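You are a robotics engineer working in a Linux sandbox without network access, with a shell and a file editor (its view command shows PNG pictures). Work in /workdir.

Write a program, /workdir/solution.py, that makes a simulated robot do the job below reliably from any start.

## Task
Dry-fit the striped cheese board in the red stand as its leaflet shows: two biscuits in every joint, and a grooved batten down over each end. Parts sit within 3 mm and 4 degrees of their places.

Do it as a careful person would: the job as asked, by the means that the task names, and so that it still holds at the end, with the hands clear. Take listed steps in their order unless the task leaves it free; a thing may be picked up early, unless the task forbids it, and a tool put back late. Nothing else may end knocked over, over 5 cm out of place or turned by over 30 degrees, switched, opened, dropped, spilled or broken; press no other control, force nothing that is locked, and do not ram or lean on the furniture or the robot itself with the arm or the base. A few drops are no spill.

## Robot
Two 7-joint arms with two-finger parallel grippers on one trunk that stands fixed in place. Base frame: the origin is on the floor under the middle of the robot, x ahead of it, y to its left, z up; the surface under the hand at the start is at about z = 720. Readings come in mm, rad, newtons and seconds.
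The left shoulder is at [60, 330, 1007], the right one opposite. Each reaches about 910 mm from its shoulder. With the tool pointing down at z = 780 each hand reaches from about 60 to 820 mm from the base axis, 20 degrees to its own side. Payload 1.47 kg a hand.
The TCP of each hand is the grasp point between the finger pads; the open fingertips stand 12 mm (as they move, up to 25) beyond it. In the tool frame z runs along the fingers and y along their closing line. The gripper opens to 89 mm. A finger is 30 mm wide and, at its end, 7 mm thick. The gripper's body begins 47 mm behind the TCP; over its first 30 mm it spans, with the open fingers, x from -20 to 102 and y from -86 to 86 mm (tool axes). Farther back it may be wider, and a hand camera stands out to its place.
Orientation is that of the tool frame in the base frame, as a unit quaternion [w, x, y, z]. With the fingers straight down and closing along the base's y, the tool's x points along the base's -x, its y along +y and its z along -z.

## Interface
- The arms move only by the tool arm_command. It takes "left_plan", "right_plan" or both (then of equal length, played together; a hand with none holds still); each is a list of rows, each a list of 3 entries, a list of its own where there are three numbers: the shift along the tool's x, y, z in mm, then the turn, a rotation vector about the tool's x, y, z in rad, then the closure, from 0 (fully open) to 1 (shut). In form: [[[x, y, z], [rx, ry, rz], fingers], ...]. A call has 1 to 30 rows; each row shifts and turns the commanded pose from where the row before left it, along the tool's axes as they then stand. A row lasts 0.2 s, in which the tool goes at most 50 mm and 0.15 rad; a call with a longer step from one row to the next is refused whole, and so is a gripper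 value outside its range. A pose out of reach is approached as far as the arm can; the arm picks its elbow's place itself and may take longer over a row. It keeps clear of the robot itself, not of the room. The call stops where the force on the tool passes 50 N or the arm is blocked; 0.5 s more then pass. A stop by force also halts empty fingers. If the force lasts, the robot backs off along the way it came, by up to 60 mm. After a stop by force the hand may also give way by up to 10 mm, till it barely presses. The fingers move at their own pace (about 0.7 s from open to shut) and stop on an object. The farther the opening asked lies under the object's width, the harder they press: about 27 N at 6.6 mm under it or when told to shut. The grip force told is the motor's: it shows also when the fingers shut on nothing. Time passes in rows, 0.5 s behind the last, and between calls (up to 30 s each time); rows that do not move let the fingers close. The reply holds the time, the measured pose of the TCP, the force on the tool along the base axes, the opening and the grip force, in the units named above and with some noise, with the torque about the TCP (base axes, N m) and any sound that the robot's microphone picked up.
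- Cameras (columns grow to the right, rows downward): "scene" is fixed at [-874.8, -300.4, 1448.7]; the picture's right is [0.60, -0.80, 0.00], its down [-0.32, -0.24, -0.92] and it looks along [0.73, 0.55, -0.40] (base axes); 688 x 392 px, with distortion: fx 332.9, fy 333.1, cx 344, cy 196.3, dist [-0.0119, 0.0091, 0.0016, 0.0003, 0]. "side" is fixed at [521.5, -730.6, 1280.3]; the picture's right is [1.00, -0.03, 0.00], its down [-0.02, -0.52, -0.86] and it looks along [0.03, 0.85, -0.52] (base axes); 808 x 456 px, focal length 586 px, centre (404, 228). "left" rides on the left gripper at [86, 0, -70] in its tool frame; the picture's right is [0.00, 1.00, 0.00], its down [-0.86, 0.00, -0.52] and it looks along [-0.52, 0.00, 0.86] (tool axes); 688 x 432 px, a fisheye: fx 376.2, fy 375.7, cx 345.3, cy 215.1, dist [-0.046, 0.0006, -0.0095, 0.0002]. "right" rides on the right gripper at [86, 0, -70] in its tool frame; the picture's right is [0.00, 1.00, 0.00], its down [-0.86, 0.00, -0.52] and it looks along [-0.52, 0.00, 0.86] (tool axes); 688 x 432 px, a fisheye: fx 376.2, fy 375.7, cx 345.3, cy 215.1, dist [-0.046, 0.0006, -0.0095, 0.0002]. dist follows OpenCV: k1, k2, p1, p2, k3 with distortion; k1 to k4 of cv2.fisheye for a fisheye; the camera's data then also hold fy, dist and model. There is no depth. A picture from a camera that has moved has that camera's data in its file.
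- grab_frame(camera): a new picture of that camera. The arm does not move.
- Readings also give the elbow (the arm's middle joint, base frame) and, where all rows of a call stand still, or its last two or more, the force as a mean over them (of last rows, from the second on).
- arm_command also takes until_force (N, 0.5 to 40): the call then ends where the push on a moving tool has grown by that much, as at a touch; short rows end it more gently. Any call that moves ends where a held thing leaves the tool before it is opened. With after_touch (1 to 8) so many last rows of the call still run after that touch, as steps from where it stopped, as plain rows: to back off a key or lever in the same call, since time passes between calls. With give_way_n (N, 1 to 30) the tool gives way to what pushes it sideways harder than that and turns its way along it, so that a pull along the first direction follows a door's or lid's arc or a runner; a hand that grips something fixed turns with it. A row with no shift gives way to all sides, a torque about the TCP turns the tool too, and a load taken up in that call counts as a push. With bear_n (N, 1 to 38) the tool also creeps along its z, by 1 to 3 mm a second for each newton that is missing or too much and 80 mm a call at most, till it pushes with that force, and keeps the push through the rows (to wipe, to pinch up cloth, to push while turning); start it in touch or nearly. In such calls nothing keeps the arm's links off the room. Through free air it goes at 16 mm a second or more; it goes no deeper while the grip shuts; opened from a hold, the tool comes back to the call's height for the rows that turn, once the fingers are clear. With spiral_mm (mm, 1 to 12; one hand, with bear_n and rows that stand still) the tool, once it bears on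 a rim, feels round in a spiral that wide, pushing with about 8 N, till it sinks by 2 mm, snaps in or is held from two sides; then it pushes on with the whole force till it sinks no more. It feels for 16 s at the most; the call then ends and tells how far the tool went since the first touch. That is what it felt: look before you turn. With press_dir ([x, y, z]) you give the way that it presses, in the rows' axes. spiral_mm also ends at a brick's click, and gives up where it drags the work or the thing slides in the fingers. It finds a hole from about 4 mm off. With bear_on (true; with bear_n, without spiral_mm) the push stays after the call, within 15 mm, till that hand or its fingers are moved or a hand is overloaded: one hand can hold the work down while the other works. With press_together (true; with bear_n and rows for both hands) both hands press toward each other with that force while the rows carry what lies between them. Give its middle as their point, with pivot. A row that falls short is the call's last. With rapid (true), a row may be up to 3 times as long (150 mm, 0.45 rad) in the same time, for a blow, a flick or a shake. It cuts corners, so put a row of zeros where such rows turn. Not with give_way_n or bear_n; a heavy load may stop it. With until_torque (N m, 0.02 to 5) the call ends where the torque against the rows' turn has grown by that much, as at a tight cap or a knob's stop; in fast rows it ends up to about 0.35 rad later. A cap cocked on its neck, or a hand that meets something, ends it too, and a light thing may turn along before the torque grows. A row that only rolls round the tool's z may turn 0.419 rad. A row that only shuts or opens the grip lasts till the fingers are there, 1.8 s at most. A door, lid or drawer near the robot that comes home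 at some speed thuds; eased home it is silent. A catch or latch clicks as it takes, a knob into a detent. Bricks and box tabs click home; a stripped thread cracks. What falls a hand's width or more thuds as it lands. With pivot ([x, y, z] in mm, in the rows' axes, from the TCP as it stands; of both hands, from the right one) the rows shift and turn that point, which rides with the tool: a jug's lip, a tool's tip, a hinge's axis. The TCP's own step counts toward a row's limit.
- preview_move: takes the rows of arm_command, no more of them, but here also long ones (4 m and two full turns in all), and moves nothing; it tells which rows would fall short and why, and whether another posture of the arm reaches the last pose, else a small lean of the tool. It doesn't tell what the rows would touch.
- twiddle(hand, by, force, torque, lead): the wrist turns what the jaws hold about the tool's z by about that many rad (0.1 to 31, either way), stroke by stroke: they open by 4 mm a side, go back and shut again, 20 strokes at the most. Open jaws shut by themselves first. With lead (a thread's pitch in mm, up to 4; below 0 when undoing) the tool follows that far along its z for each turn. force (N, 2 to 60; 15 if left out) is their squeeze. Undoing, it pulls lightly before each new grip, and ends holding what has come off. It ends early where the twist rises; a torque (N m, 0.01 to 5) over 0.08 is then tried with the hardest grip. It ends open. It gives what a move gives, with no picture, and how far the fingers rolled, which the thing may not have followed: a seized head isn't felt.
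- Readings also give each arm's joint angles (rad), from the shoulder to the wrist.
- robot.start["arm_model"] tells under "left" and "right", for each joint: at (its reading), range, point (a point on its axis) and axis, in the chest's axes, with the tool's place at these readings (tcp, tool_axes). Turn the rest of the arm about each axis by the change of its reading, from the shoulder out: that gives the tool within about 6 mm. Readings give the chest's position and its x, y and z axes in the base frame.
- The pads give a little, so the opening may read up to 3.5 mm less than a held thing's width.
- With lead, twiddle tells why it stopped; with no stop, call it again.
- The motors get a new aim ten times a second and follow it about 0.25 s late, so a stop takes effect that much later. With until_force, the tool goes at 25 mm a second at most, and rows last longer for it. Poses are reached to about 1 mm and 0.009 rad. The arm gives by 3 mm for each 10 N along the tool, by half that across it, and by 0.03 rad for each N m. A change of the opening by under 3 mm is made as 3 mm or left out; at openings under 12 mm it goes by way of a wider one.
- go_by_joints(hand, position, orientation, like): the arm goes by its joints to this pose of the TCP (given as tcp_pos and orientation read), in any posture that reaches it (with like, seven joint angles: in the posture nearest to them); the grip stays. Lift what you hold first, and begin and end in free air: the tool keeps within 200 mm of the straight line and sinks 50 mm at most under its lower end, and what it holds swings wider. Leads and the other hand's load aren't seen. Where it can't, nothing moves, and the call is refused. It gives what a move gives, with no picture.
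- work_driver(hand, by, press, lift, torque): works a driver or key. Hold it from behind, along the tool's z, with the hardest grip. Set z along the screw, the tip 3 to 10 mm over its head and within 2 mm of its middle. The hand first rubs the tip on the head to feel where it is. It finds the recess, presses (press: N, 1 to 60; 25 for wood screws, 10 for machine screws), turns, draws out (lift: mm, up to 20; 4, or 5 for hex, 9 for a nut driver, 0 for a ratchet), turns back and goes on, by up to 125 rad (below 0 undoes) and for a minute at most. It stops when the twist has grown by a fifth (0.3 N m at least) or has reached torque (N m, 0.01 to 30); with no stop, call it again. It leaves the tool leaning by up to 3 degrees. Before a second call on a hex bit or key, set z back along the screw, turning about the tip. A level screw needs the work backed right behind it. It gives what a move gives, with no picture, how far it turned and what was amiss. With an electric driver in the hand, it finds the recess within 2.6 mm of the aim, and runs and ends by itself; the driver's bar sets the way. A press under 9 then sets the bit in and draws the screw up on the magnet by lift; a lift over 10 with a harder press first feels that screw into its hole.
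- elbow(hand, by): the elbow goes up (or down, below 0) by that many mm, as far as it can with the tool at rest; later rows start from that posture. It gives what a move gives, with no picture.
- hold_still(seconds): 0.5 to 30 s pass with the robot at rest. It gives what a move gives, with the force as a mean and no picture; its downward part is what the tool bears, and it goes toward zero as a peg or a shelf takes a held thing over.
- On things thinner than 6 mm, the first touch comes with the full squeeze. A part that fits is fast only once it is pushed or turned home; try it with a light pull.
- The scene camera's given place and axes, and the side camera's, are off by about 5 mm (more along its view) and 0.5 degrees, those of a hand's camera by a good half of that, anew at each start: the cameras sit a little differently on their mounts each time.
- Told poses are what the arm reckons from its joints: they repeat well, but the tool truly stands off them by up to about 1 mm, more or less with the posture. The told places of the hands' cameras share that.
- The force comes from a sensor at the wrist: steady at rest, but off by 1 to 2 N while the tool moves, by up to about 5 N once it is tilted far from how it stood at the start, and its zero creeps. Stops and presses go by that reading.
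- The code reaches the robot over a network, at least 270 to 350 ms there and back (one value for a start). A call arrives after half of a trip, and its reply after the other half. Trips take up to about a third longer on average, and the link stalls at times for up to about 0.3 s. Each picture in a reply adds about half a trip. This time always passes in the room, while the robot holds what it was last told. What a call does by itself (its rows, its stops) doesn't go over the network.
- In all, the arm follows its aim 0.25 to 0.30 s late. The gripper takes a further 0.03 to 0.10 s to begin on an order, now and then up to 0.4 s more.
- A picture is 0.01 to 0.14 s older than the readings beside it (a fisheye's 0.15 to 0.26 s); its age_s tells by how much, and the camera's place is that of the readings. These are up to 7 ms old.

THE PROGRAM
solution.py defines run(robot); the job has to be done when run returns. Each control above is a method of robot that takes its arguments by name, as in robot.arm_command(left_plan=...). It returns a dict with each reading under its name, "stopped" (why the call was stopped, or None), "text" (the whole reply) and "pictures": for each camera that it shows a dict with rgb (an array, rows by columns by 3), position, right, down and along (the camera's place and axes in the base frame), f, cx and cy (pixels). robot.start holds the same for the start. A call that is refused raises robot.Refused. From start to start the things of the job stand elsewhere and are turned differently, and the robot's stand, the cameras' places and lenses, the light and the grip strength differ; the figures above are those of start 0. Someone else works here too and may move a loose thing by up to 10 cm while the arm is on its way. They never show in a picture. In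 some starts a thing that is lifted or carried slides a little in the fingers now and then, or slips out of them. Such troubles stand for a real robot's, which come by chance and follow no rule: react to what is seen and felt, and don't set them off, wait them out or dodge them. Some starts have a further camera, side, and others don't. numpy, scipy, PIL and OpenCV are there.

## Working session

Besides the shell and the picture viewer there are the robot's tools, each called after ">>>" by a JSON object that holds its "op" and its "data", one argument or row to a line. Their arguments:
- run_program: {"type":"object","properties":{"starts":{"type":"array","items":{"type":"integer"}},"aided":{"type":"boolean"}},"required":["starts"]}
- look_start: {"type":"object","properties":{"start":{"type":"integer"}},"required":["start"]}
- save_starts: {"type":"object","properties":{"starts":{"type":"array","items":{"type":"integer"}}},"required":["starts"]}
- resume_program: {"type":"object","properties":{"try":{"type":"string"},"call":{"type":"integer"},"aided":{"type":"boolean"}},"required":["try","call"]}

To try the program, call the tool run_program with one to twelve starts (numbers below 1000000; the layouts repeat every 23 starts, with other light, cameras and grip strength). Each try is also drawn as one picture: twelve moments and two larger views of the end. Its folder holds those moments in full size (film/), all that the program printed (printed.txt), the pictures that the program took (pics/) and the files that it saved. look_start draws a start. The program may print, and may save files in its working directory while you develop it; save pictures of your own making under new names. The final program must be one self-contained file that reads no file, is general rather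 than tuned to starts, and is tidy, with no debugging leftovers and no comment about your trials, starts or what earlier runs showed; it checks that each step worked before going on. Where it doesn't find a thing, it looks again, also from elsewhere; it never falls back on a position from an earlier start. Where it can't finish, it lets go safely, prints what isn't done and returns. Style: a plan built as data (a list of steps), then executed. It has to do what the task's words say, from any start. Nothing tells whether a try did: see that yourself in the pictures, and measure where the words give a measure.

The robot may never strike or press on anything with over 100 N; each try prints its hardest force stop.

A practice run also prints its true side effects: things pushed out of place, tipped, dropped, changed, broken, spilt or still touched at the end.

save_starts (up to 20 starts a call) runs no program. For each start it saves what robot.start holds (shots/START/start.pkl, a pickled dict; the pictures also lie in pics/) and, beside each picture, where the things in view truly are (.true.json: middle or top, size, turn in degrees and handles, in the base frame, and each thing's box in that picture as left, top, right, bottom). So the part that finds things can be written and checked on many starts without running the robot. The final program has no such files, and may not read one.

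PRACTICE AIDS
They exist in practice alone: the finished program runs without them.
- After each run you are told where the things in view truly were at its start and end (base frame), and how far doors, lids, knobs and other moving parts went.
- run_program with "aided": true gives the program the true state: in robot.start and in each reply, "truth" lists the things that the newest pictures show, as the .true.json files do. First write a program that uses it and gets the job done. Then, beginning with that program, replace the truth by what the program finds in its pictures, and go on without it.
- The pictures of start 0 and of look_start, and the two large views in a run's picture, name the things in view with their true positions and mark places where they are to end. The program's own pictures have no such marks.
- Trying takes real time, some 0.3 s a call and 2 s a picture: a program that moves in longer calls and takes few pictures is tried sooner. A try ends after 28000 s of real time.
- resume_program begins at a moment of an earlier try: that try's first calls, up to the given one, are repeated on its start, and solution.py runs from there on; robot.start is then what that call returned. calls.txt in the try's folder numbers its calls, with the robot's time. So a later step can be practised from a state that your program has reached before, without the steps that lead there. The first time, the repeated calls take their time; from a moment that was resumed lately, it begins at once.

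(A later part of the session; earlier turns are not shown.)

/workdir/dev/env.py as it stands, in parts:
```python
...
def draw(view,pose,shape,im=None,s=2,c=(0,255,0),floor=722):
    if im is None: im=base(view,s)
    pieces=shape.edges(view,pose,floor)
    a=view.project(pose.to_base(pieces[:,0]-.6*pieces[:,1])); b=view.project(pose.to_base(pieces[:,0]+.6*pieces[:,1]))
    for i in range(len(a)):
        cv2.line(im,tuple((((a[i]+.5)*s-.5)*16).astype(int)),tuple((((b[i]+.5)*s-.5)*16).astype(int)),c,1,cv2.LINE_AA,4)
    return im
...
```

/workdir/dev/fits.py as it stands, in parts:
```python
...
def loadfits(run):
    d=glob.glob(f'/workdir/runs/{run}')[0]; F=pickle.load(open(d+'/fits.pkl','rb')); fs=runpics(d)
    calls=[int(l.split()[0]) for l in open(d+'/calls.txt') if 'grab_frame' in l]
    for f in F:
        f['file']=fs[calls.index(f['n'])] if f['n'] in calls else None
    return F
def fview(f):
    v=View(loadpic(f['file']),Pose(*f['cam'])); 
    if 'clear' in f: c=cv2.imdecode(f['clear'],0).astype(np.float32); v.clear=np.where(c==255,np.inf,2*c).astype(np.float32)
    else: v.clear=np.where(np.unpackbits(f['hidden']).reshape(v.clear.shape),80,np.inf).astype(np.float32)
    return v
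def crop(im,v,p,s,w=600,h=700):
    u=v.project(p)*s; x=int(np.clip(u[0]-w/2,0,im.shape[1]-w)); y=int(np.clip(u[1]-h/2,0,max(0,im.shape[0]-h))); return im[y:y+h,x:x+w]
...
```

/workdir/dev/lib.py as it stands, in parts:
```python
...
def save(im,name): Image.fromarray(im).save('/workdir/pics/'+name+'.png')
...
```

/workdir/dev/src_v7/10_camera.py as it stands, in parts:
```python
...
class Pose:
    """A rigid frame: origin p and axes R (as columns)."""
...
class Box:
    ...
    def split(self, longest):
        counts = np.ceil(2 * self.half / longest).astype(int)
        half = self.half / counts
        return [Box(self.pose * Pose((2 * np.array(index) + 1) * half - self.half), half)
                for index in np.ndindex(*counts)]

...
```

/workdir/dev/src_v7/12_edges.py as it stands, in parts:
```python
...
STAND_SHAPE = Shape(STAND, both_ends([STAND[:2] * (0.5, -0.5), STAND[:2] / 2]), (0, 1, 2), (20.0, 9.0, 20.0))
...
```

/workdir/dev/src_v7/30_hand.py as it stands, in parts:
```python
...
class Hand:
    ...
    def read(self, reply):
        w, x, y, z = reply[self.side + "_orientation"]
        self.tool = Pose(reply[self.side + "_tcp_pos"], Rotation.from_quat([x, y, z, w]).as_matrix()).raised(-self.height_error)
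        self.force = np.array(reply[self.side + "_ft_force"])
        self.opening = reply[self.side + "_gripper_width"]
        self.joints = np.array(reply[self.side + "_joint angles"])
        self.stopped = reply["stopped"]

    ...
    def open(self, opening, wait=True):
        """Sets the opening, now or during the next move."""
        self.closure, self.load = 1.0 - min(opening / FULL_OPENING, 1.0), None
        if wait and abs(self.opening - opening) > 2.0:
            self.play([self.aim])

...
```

View /workdir/runs/026_start35/film.png

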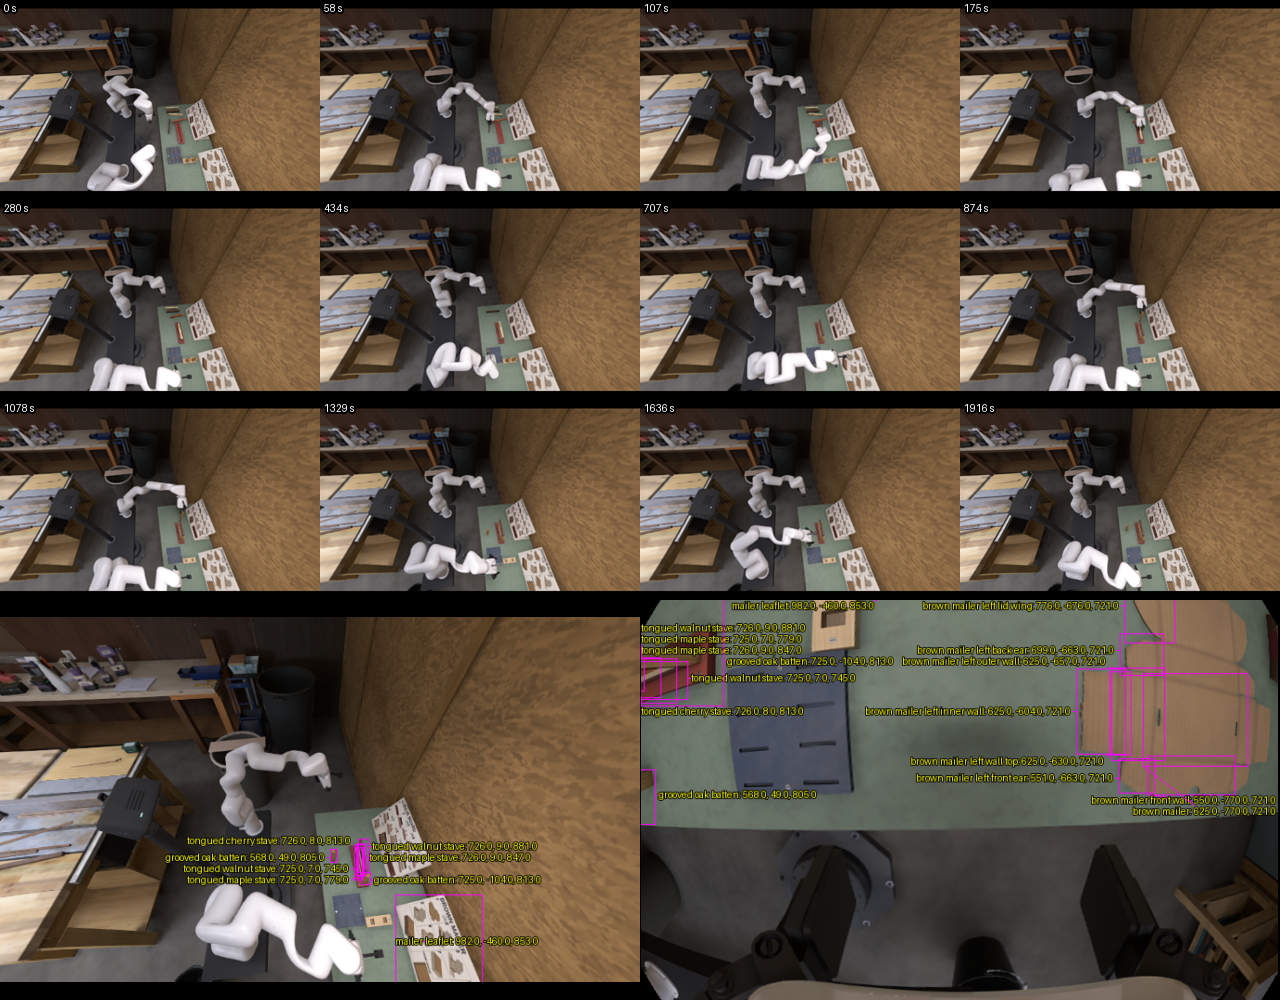

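```bash
cd /workdir; cat src/12_edges.py | sed -n 95,265p
```

```text
    STEP = 0.15

    def __init__(self, view, pose, pieces, reach, brighter_outside=False):
        self.view, self.pieces = view, pieces
        self.middle = pose.to_base(pieces[:, 0])
        span, self.normal = pieces[:, 1] @ pose.R.T, pieces[:, 2] @ pose.R.T
        margin = 8
        count = int(reach / self.STEP) + margin
        offsets = np.arange(-count, count + 1) * self.STEP
        along = np.linspace(-0.92, 0.92, 13)
        points = (self.middle[:, None, None] + along[:, None, None] * span[:, None, None]
                  + offsets[:, None] * self.normal[:, None, None])
        colours, seen = view.sample(points)
        slope = gaussian_filter1d(colours.mean(1), 2.5, axis=1, order=1) / self.STEP
        contrast = np.maximum(slope.sum(2), 0) / 1.7 if brighter_outside else np.linalg.norm(slope, axis=2)
        self.seen = minimum_filter1d(seen.all(1), 9, axis=1)[:, margin:-margin]
        self.contrast = contrast[:, margin:-margin] * self.seen
        self.offsets = offsets[margin:-margin]

    def support(self, shifts):
        """How well the pieces lie on edges when they are offset by each row of shifts."""
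        value = np.log1p(self.contrast / 6.0)
        index = np.clip(np.round((shifts - self.offsets[0]) / self.STEP).astype(int), 0, len(self.offsets) - 1)
        return value[np.arange(len(value)), index].sum(-1)

    def peaks(self, least=3.0):
        """The pieces that show an edge, and the pixel at which each shows it."""
        c = self.contrast
        is_peak = np.zeros(c.shape, bool)
        is_peak[:, 1:-1] = ((c[:, 1:-1] >= c[:, :-2]) & (c[:, 1:-1] > c[:, 2:])
                            & self.seen[:, :-2] & self.seen[:, 2:])
        weighted = c * is_peak * np.exp(-(self.offsets / self.offsets[-1]) ** 2)
        rows = np.flatnonzero(weighted.max(1) > least)
        best = weighted[rows].argmax(1)
        before, top, after = (c[rows, best + k] for k in (-1, 0, 1))
        offset = self.offsets[best] + self.STEP * 0.5 * (before - after) / (before - 2 * top + after - 1e-9)
        return self.pieces[rows], self.view.project(self.middle[rows] + offset[:, None] * self.normal[rows])

    def in_sight(self):
        return self.pieces[self.seen[:, len(self.offsets) // 2]]


def edge_gaps(view, camera, pose, pieces, pixels):
    """Distance in pixels by which found edges lie outside the projected pieces."""
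    middle = pieces[:, 0]
    a, b, c = view.project(pose.to_base([middle, middle + 0.05 * pieces[:, 1], middle + 0.2 * pieces[:, 2]]), camera)
    across = (b - a)[:, ::-1] * [1, -1]
    across /= np.linalg.norm(across, axis=1, keepdims=True) + 1e-12
    across *= np.sign(np.sum(across * (c - a), axis=1))[:, None]
    return np.sum(across * (pixels - a), axis=1)


def solve(gaps, leeway):
    """Robust least squares: the parameters, each held near zero by its leeway, that close the gaps."""
    leeway = np.asarray(leeway, float)

    def residuals(x):
        gap = gaps(x * leeway) / EDGE_NOISE
        return np.concatenate([np.sign(gap) * 2.0 * np.sqrt(np.log1p(gap * gap / 4.0) + 1e-12), x])

    plain = least_squares(lambda x: np.concatenate([gaps(x * leeway) / EDGE_NOISE, x]),
                          np.zeros(len(leeway)), loss="soft_l1", f_scale=2.0, max_nfev=25).x
    return least_squares(residuals, plain, max_nfev=25).x * leeway


def best_step(sights, pose, slack, size):
    """Coarse search, within the slack, for the shift and turn with most edge support."""
    counts = np.minimum(np.ceil(slack / np.repeat([0.6, 0.6 / size], 3)), [45, 20, 20, 20, 20, 20]).astype(int)
    steps = np.stack(np.meshgrid(*[np.linspace(-s, s, 2 * n + 1) for s, n in zip(slack, counts)]), -1).reshape(-1, 6)
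    score = -0.3 * np.sum((steps / np.maximum(slack, 1e-9)) ** 2, axis=1)
    for view, pieces in sights:
        effect = np.hstack([pieces[:, 2], np.cross(pieces[:, 0], pieces[:, 2])])
        score += Profiles(view, pose, pieces, (np.abs(effect) @ slack).max() + 1.0).support(steps @ effect.T)
    return steps[score.argmax()]


def locate(views, shape, guess, slack, leeway, floor=BENCH_Z + 2, whole=True):
    """Moves a guessed pose onto the edges seen.

    Slack is how far to search and leeway how far the guess is trusted, as shifts and turns in its own axes.
    Returns the pose and the share of the edges in sight that were found, lengthwise or crosswise, whichever is less.
    Unless the whole pose is asked for, the ends may be out of sight.
    """
    def sights(pose):
        pairs = [(view, shape.edges(view, pose, floor)) for view in views]
        return [(view, pieces) for view, pieces in pairs if len(pieces)]

    slack = np.array(slack, float)
    step = best_step(sights(guess), guess, slack, shape.half.max())
    for reach in (1.5, 1.2, 0.9):
        pose, searched = guess.nudged(step), step * (slack > 0)
        profiles = [Profiles(view, pose, pieces, reach) for view, pieces in sights(pose)]
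        found = [(profile.view, *profile.peaks()) for profile in profiles]
        if not found:
            return guess, 0.0

        def gaps(x):
            moved = guess.nudged(searched + x[:6])
            return np.concatenate([edge_gaps(view, view.camera, moved, pieces, pixels) - x[6]
                                   for view, pieces, pixels in found])

        change = solve(gaps, [*leeway, 0.2])
        step = searched + change[:6]
    matched = np.concatenate([pieces for _, pieces, _ in found])[np.abs(gaps(change)) < 1.2]
    in_sight = np.concatenate([profile.in_sight() for profile in profiles])
    found, sought = (np.bincount(np.abs(pieces[:, 1, 0]) > 1e-6, minlength=2) for pieces in (matched, in_sight))
    crosswise, lengthwise = found / np.maximum(sought, 1)
    if not whole and (crosswise < 0.4 or sought[0] < 2):
        return guess.nudged(step * [0, 1, 1, 1, 1, 1]), lengthwise * (sought[1] > 5)
    return guess.nudged(step), min(crosswise, lengthwise)


def best_fit(fits):
    return max(fits, key=lambda fit: fit[1])


def edge_strength(views, shape, pose, floor=BENCH_Z + 2):
    """How sharply the pictures show the edges of a thing at this pose."""
    sights = [(view, shape.edges(view, pose, floor)) for view in views]
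    return sum(np.log1p(Profiles(view, pose, pieces, 0.45).contrast.max(1) / 6.0).sum() for view, pieces in sights if len(pieces))


def locate_resting(views, shape, guess, shift, twist, floor=BENCH_Z + 2, whole=True):
    """Locates a thing that rests at a known height and may only be shifted, and twisted about the vertical."""
    upright = np.abs(guess.R[2]) > 0.7
    slack = [*np.where(upright, 0.0, shift), *np.where(upright, twist, 0.0)]
    leeway = [*np.where(upright, 1.0, 2.0), *np.where(upright, max(twist, 0.004) / 2, 0.002)]
    return locate(views, shape, guess, slack, leeway, floor, whole)


def locate_top(views, shape, guess, shift, twist, whole=True):
    """Locates a resting thing by the edges of its top alone."""
    return locate_resting(views, shape, guess, shift, twist, shape.box(guess).corners()[:, 2].max() - 6.0, whole)


def locate_held(view, shape, expected):
    """Locates a gripped thing, which can only have slid in the plane of the finger pads. The camera sees just the tip
    of a biscuit and the upper end of a batten."""
    if shape is BISCUIT_SHAPE:
        pose, share = locate([view], shape, expected, [8, 0, 0, 0, 0, 0], [4, 0.5, 0.3, 0.003, 0.003, 0.005])
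        return pose if share > 0.4 else expected, 1.0
    if shape is BATTEN_SHAPE:
        views, guesses = [view.uncovered()], [expected.raised(-drop) for drop in range(0, 50, 8)]
        fits = [locate(views, BATTEN_END, guess, [8, 0, 4, 0, 0, 0], [4, 0.5, 4, 0.002, 0.002, 0.01]) for guess in guesses]
        return max(fits, key=lambda fit: edge_strength(views, BATTEN_END, fit[0]))
    pose, share = locate([view], shape, expected, [10, 0.6, 9, 0, 0, 0], [5, 0.5, 3, 0.003, 0.003, 0.005], whole=False)
    slid = abs(expected.to_local(pose.p)[0]) > 1.5 or expected.p[2] - pose.p[2] > 2.5
    return pose if slid else expected, share


def rolled_fits(views, shape, guess, degrees, across, along):
    """The poses of a thing that may lie anyhow, located once for each of these rolls about its length."""
    length = shape.half == shape.half.max()
    for roll in np.radians(degrees):
        pose = guess * Pose(R=turn(length * roll))
        pose = locate(views, shape, pose, [*~length * across, *length * 0.2], [1, 1, 1, 0.05, 0.05, 0.05], 0.0)[0]
        yield locate(views, shape, pose, [*length * along, *~length * 3.0 / shape.half.max()], [2, 2, 2, 0.1, 0.1, 0.1], 0.0)[0]


def mean_edge_strength(views, shape, pose):
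    return edge_strength(views, shape, pose, 0.0) / sum(len(shape.edges(view, pose, 0.0)) for view in views)


def locate_offered(views, shape, expected):
    """Locates a thing in the other hand. A biscuit that is held by its tips may have rolled, a long part slid."""
    rolls, shares = ((0, 20, -20, 40, -40), (0,)) if shape is BISCUIT_SHAPE else ((0,), (0, 0.35, -0.35, 0.7, -0.7))
    guesses = [expected * Pose(share * shape.half * (shape.half > 50)) for share in shares]
    poses = [expected, *[pose for guess in guesses for pose in rolled_fits(views, shape, guess, rolls, 6.0, shape.half.max() / 5)]]
    return max(poses, key=lambda pose: mean_edge_strength(views, shape, pose))
```

```bash
cd /workdir && ls dev | tr '\n' ' '; ls runs/026_start35/pics | head -5; cat dev/env.py
```

```text
all.sh build.sh cfg.py cov.sh crops.py env.py fake.py fits.py foff.npy h.py held.py inj.py kin.py lay0.pkl lay1.pkl lay10.pkl lay11.pkl lay12.pkl lay13.pkl lay14.pkl lay15.pkl lay16.pkl lay17.pkl lay18.pkl lay19.pkl lay2.pkl lay20.pkl lay21.pkl lay22.pkl lay3.pkl lay4.pkl lay5.pkl lay6.pkl lay7.pkl lay8.pkl lay9.pkl lg.sh lh.sh lib.py mklay.py mont.py old_find.py raw.py rect.py sol_016.py src_v0 src_v1 src_v2 src_v3 src_v4 src_v5 src_v6 src_v7 st.py stat.py t1.py t10.py t11.py t12.py t13.py t14.py t15.py t16.py t17.py t18.py t19.py t2.py t20.py t21.py t22.py t23.py t24.py t25.py t26.py t27.py t28.py t29.py t3.py t30.py t31.py t32.py t4.py t40.py t41.py t42.py t43.py t44.py t45.py t46.py t47.py t48.py t49.py t5.py t50.py t51.py t52.py t53.py t6.py t7.py t8.py t9.py x1.py x2.py x3.py x4.py x5.py x6.py x7.py xbase.py 000_left.json
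000_left.png
000_right.json
000_right.png
000_scene.json
import sys,glob,pickle,json,os,time; sys.path.insert(0,'/workdir/dev')
from lib import *
np.set_printoptions(precision=2,suppress=True,linewidth=170)
exec(compile(''.join(open(f).read() for f in sorted(glob.glob('/workdir/src/*.py'))),'sol','exec'))
def q2R(q): return Rotation.from_quat([q[1],q[2],q[3],q[0]]).as_matrix()
def runpics(d): return [f for f in sorted(glob.glob(d+'/pics/*.png')) if not os.path.basename(f).startswith('000')]
def base(view,s=2):
    im=view.rgb.copy(); im[...,2]+=40*np.isfinite(view.clear)
    return cv2.resize(np.clip(im,0,255).astype(np.uint8),None,fx=s,fy=s,interpolation=cv2.INTER_CUBIC)
def draw(view,pose,shape,im=None,s=2,c=(0,255,0),floor=722):
    if im is None: im=base(view,s)
    pieces=shape.edges(view,pose,floor)
    a=view.project(pose.to_base(pieces[:,0]-.6*pieces[:,1])); b=view.project(pose.to_base(pieces[:,0]+.6*pieces[:,1]))
    for i in range(len(a)):
        cv2.line(im,tuple((((a[i]+.5)*s-.5)*16).astype(int)),tuple((((b[i]+.5)*s-.5)*16).astype(int)),c,1,cv2.LINE_AA,4)
    return im
def truth(s):
    seen={}
    for f in glob.glob(f'/workdir/shots/{s}/pics/*.true.json'):
        for t in json.load(open(f))['things']: seen[(t['name'],tuple(t['centre']))]=t
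    return list(seen.values())
def told(p): return Pose(p['position'],Rotation.from_matrix(np.array([p['right'],p['down'],p['along']]).T).as_matrix())
def mkview(pic,tool,mount,w):
    v=View(pic,tool*mount); v.tool=tool
    return v.behind([b.grown(0.7).carried(tool) for b in finger_boxes(w)])
def logviews(d,n=None):
    y0,log,tr=pickle.load(open('/workdir/runs/'+d+'/log.pkl','rb')); fs=runpics('/workdir/runs/'+d)
    R=[(s,loadpic(f),Pose(rd[s+'_tcp_pos'],q2R(rd[s+'_orientation']))) for f,(s,rd,_) in list(zip(fs,log))[:n]]
    M={h:calibrate_mount([p for s,p,_ in R if s==h][:2])[0] for h in('left','right')}
    return [mkview(p,t,M[s],88.8) for s,p,t in R]
def show(tag,pose,ref,q):
    d=ref.inverse()*pose; print(tag,'d',d.p,'mrad',(1000*Rotation.from_matrix(d.R).as_rotvec()).round(0),'q %.2f'%q)
```

```bash
cd /workdir && cat dev/fits.py; cat dev/lib.py; sed -n 1,94p src/12_edges.py
```

```text
# dev/fits.py RUN i j ... : overlays of logged fits ; importable helpers
exec(open('/workdir/dev/env.py').read())
SH={'stand':STAND_SHAPE,'stave':STAVE_SHAPE,'biscuit':BISCUIT_SHAPE,'batten':BATTEN_SHAPE}
def loadfits(run):
    d=glob.glob(f'/workdir/runs/{run}')[0]; F=pickle.load(open(d+'/fits.pkl','rb')); fs=runpics(d)
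    calls=[int(l.split()[0]) for l in open(d+'/calls.txt') if 'grab_frame' in l]
    for f in F:
        f['file']=fs[calls.index(f['n'])] if f['n'] in calls else None
    return F
def fview(f):
    v=View(loadpic(f['file']),Pose(*f['cam'])); 
    if 'clear' in f: c=cv2.imdecode(f['clear'],0).astype(np.float32); v.clear=np.where(c==255,np.inf,2*c).astype(np.float32)
    else: v.clear=np.where(np.unpackbits(f['hidden']).reshape(v.clear.shape),80,np.inf).astype(np.float32)
    return v
def crop(im,v,p,s,w=600,h=700):
    u=v.project(p)*s; x=int(np.clip(u[0]-w/2,0,im.shape[1]-w)); y=int(np.clip(u[1]-h/2,0,max(0,im.shape[0]-h))); return im[y:y+h,x:x+w]
def overlay(F,n,s=2,w=500,h=860):
    im=None
    for f in F:
        if f['n']==n:
            v=fview(f); im=draw(v,Pose(*f['pose']),SH[f['shape']],im,s=s,floor=f['floor']); p=f['pose'][0]
    im=crop(im,v,p,s,w,h).copy(); cv2.putText(im,str(n),(5,20),0,.7,(255,255,0),2); return im
if __name__=='__main__':
    F=loadfits(sys.argv[1]); s=int(os.environ.get('S',2))
    save(hst([overlay(F,int(n),s,int(os.environ.get('W',450)),int(os.environ.get('H',860))) for n in sys.argv[2:]]),'a')
import json, pickle, numpy as np, cv2
from PIL import Image
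from scipy.spatial.transform import Rotation as Rot
def loadpic(path):
    path=path.replace('.png','')
    p=json.load(open(path+'.json')); p['rgb']=np.array(Image.open(path+'.png').convert('RGB'))
    for k in('position','right','down','along','dist'):
        if k in p: p[k]=np.array(p[k],float)
    return p
def project(p,X):
    X=np.asarray(X,float)-p['position']
    R=np.array([p['right'],p['down'],p['along']])
    c=X@R.T
    if p.get('model')=='fisheye':
        r=np.hypot(c[...,0],c[...,1])+1e-9; th=np.arctan2(r,c[...,2]); k=p['dist']; t2=th*th
        d=th*(1+t2*(k[0]+t2*(k[1]+t2*(k[2]+t2*k[3]))))/r
        return np.stack([p['cx']+p['f']*d*c[...,0],p['cy']+p['fy']*d*c[...,1]],-1)
    return np.stack([p['cx']+p['f']*c[...,0]/c[...,2],p['cy']+p.get('fy',p['f'])*c[...,1]/c[...,2]],-1)
def ortho(p,z,x0,x1,y0,y1,s=2.0):
    # picture right = +y, down = +x
    xs=x0+np.arange(int((x1-x0)*s))/s; ys=y0+np.arange(int((y1-y0)*s))/s
    X,Y=np.meshgrid(xs,ys,indexing='ij')
    uv=project(p,np.stack([X,Y,np.full_like(X,z)],-1)).astype(np.float32)
    return cv2.remap(p['rgb'],uv[...,0],uv[...,1],cv2.INTER_CUBIC)
def grid(im,x0,y0,s,step=50):
    im=im.copy()
    h,w=im.shape[:2]
    for x in np.arange(np.ceil(x0/step)*step,x0+h/s,step):
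        r=int(round((x-x0)*s)); cv2.line(im,(0,r),(12,r),(255,255,0),1); im[r,::6]=(255,255,0); cv2.putText(im,'%g'%x,(14,r+4),0,0.4,(255,255,0),1)
    for y in np.arange(np.ceil(y0/step)*step,y0+w/s,step):
        c=int(round((y-y0)*s)); im[::6,min(c,w-1)]=(255,255,0); cv2.putText(im,'%g'%y,(c-10,12),0,0.4,(255,255,0),1)
    return im
def save(im,name): Image.fromarray(im).save('/workdir/pics/'+name+'.png')
def plane(p,o,u,v,ur,vr,s):
    # columns along u, rows along v
    us=ur[0]+np.arange(int((ur[1]-ur[0])*s))/s; vs=vr[0]+np.arange(int((vr[1]-vr[0])*s))/s
    X=np.array(o,float)+us[None,:,None]*np.array(u,float)+vs[:,None,None]*np.array(v,float)
    uv=project(p,X).astype(np.float32)
    return cv2.remap(p['rgb'],uv[...,0],uv[...,1],cv2.INTER_CUBIC)
def ticks(im,ur,vr,s,step=10):
    im=im.copy(); h,w=im.shape[:2]
    for a in np.arange(np.ceil(ur[0]/step)*step,ur[1],step):
        c=int(round((a-ur[0])*s)); im[::8,min(c,w-1)]=(0,255,255); cv2.putText(im,'%g'%a,(c-10,10),0,0.35,(255,255,0),1)
    for a in np.arange(np.ceil(vr[0]/step)*step,vr[1],step):
        r=int(round((a-vr[0])*s)); im[min(r,h-1),::8]=(0,255,255); cv2.putText(im,'%g'%a,(0,r+4),0,0.35,(255,255,0),1)
    return im
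def pl(p,o,u,v,ur,vr,s,step=10): return ticks(plane(p,o,u,v,ur,vr,s),ur,vr,s,step)
def vst(ims):
    w=max(i.shape[1] for i in ims); return np.vstack([np.pad(i,((0,2),(0,w-i.shape[1]),(0,0))) for i in ims])
def hst(ims):
    h=max(i.shape[0] for i in ims); return np.hstack([np.pad(i,((0,h-i.shape[0]),(0,2),(0,0))) for i in ims])
def rp(run,n):
    import glob
    return loadpic(sorted(glob.glob('/workdir/runs/%03d_*/pics/%03d_*.png'%(run,n)))[0])
# ---------------------------------------------------------------- fitting shapes to the edges in pictures

EDGE_NOISE = 0.25  # pixels


def facing(pieces, eye):
    """Edge pieces (middle, half span, outward direction) with that direction made square to the line of sight."""
    normal = np.cross(pieces[:, 1], pieces[:, 0] - eye)
    normal /= np.linalg.norm(normal, axis=1, keepdims=True)
    normal *= np.where(np.sum(normal * pieces[:, 2], axis=1) < 0, -1.0, 1.0)[:, None]
    return np.stack([pieces[:, 0], pieces[:, 1], normal], axis=1)


def cut_edge(start, end, count, *directions):
    """An edge as short pieces: rows of middle, half span and the directions given."""
    ends = np.linspace(start, end, count + 1)
    return [[(a + b) / 2, (b - a) / 2, *directions] for a, b in zip(ends, ends[1:])]


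class Shape:
    """A prism: its section runs anticlockwise in the first two of the axes named, and piece tells how long the
    pieces of its edges are along each of its own axes."""

    def __init__(self, size, section, axes, piece):
        self.half = np.array(size, float) / 2
        rise = UP * self.half[axes[2]]
        corners = np.array([[*point, 0.0] for point in section])
        sides = np.roll(corners, -1, axis=0) - corners
        sides /= np.linalg.norm(sides, axis=1, keepdims=True)
        normals = np.cross(sides, UP)
        sharp = np.sum(sides * np.roll(sides, 1, axis=0), axis=1) < 0.8
        pieces = []
        for i, (corner, side, normal) in enumerate(zip(corners, sides, normals)):
            j = (i + 1) % len(corners)
            start, end = corner + side * sharp[i], corners[j] - side * sharp[j]
            for way in (1, -1):
                count = math.ceil(np.linalg.norm(end - start) / piece[axes[np.abs(side).argmax()]])
                pieces += cut_edge(start + way * rise, end + way * rise, count, normal, way * UP)
            if sharp[i] and np.cross(sides[i - 1], side)[2] > 0:
                count = math.ceil(2 * rise[2] / piece[axes[2]])
                pieces += cut_edge(corner - rise + UP, corner + rise - UP, count, normal, normals[i - 1])
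        self.pieces = np.array(pieces)[..., np.argsort(axes)]

    def box(self, pose):
        return Box(pose, self.half)

    def only(self, wanted):
        """The shape with just those edge pieces whose middles pass a test."""
        shape = copy.copy(self)
        shape.pieces = self.pieces[wanted(*self.pieces[:, 0].T)]
        return shape

    def edges(self, view, pose, floor):
        """The pieces that border a face turned to the camera and lie above the floor."""
        eye = pose.to_local(view.camera.p)
        middle, span, first, second = self.pieces.transpose(1, 0, 2)
        sight = (eye - middle) / np.linalg.norm(eye - middle, axis=1, keepdims=True)
        shown = np.maximum(np.sum(first * sight, axis=1), np.sum(second * sight, axis=1)) > 0.2
        shown &= pose.to_base(middle)[:, 2] > floor
        return facing(np.stack([middle, span, first + second], axis=1)[shown], eye)


def both_ends(half_section):
    return [*half_section, *[(-u, -v) for u, v in half_section]]


def stave_section():
    (x, y), (tip, tongue) = STAVE[:2] / 2, (STAVE[0] / 2 + TONGUE[0], TONGUE[1] / 2)
    return both_ends([(x, -y), (x, -tongue), (tip, -tongue), (tip, tongue), (x, tongue), (x, y)])


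def biscuit_section():
    x, z = BISCUIT[[0, 2]] / 2
    radius = (x * x + z * z) / (2 * z)
    angles = np.linspace(1, -1, 9)[:-1] * math.asin(x / radius)
    return both_ends([(radius * math.sin(a), radius * math.cos(a) + z - radius) for a in angles])


def batten_section():
    (x, y), lip, floor, groove = BATTEN[:2] / 2, BATTEN[0] / 2 - LIP_CHAMFER, BATTEN[0] / 2 - GROOVE[0], GROOVE[1] / 2
    return [(lip, y), (-x, y), (-x, -y), (lip, -y), (lip, -groove), (floor, -groove), (floor, groove), (lip, groove)]


STAND_SHAPE = Shape(STAND, both_ends([STAND[:2] * (0.5, -0.5), STAND[:2] / 2]), (0, 1, 2), (20.0, 9.0, 20.0))
STAVE_SHAPE = Shape(STAVE + [2 * TONGUE[0], 0, 0], stave_section(), (0, 1, 2), (12.0, 2.5, 12.0))
BISCUIT_SHAPE = Shape(BISCUIT, biscuit_section(), (0, 2, 1), (10.0, 4.0, 10.0))
BATTEN_SHAPE = Shape(BATTEN, batten_section(), (0, 1, 2), (4.5, 4.5, 12.0))
BATTEN_OUTLINE = Shape(BATTEN, both_ends([BATTEN[:2] * (0.5, -0.5), BATTEN[:2] / 2]), (0, 1, 2), (4.5, 4.5, 12.0))
BATTEN_END = BATTEN_SHAPE.only(lambda x, y, z: (z > BATTEN[2] / 2 - 1) & ((x < 1 - BATTEN[0] / 2) | (abs(y) > BATTEN[1] / 2 - 1)))


class Profiles:
    """Colour contrast across each edge piece, as a function of the offset from it."""
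```

```bash
cd /workdir && cat > dev/t54.py <<'E'
exec(open('/workdir/dev/fits.py').read().split("if __name__")[0])
F=loadfits(sys.argv[1]); ims=[]
for n in map(int,sys.argv[2:]):
    f=[f for f in F if f['n']==n and f['shape']=='stand'][0]; v=fview(f)
    im=draw(v,Pose(*f['pose']),STAND_SHAPE,None,s=3,floor=f['floor'])
    im=draw(v,Pose(*f['guess']),STAND_SHAPE,im,s=3,c=(255,255,0),floor=f['floor'])
    raw=cv2.resize(v.rgb.astype(np.uint8),None,fx=3,fy=3,interpolation=cv2.INTER_CUBIC)
    ims+=[crop(raw,v,f['pose'][0],3,420,1000),crop(im,v,f['pose'][0],3,420,1000)]
save(hst(ims),'a')
E
python3 dev/t54.py 026_start35 276 350
```

```text
(no output)
```

View /workdir/pics/a.png

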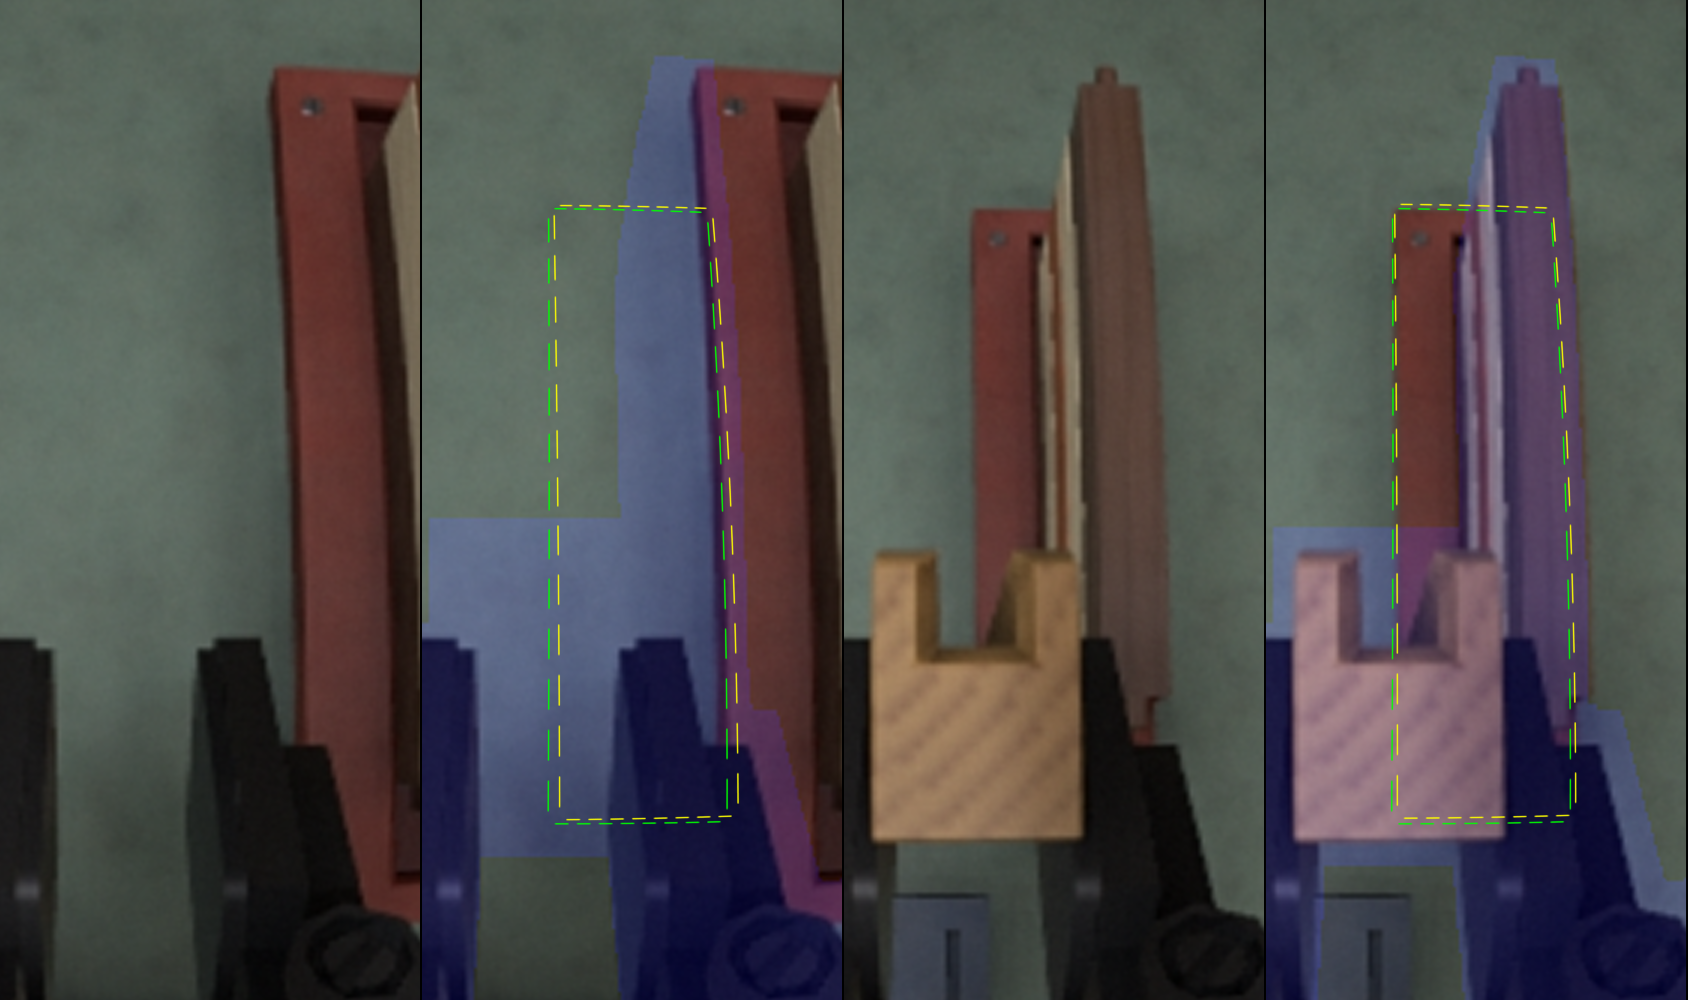

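```bash
cd /workdir && ls runs/026_start35/pics/*.png | wc -l; grep -c grab_frame runs/026_start35/calls.txt; ls runs/026_start35/pics/*.png | sed 's/.*\///' | tr '\n' ' ' | cut -c1-900; sed -n '270,280p' runs/026_start35/calls.txt | cut -c1-100; grep -n -i refus runs/026_start35/calls.txt | head
```

```text
164
160
000_left.png 000_right.png 000_scene.png 000_side.png 006_left.png 009_left.png 013_right.png 015_right.png 018_right.png 022_left.png 024_left.png 027_left.png 033_left.png 043_left.png 047_right.png 050_right.png 057_right.png 067_right.png 070_right.png 072_right.png 079_right.png 088_right.png 092_left.png 094_left.png 100_left.png 1013_left.png 1015_left.png 1018_right.png 1020_right.png 1023_left.png 1025_left.png 1030_left.png 110_left.png 114_right.png 116_right.png 122_right.png 131_right.png 133_right.png 135_right.png 141_right.png 150_right.png 154_left.png 156_left.png 158_left.png 162_left.png 165_left.png 169_right.png 171_right.png 175_left.png 177_left.png 183_left.png 191_left.png 195_right.png 197_right.png 202_right.png 209_right.png 211_right.png 213_right.png 219_right.png 226_right.png 230_left.png 232_left.png 237_left.png 246_left.png 249_right.png 251_right.png 
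270 516.9 s arm_command
271 517.3 s grab_frame
272 521.2 s arm_command
273 522.5 s arm_command
274 524.2 s arm_command
275 526.9 s arm_command
276 527.3 s grab_frame
277 529.4 s arm_command
278 531.1 s arm_command
279 532.6 s arm_command
280 534.3 s arm_command
```

```bash
cd /workdir && sed -i "s|def runpics(d): return \[f for f in sorted(glob.glob(d+'/pics/\*.png')) if|def runpics(d): return [f for f in sorted(glob.glob(d+'/pics/*.png'),key=lambda f:int(os.path.basename(f).split('_')[0])) if|" dev/env.py && python3 dev/t54.py 026_start35 276 350
```

```text
(no output)
```

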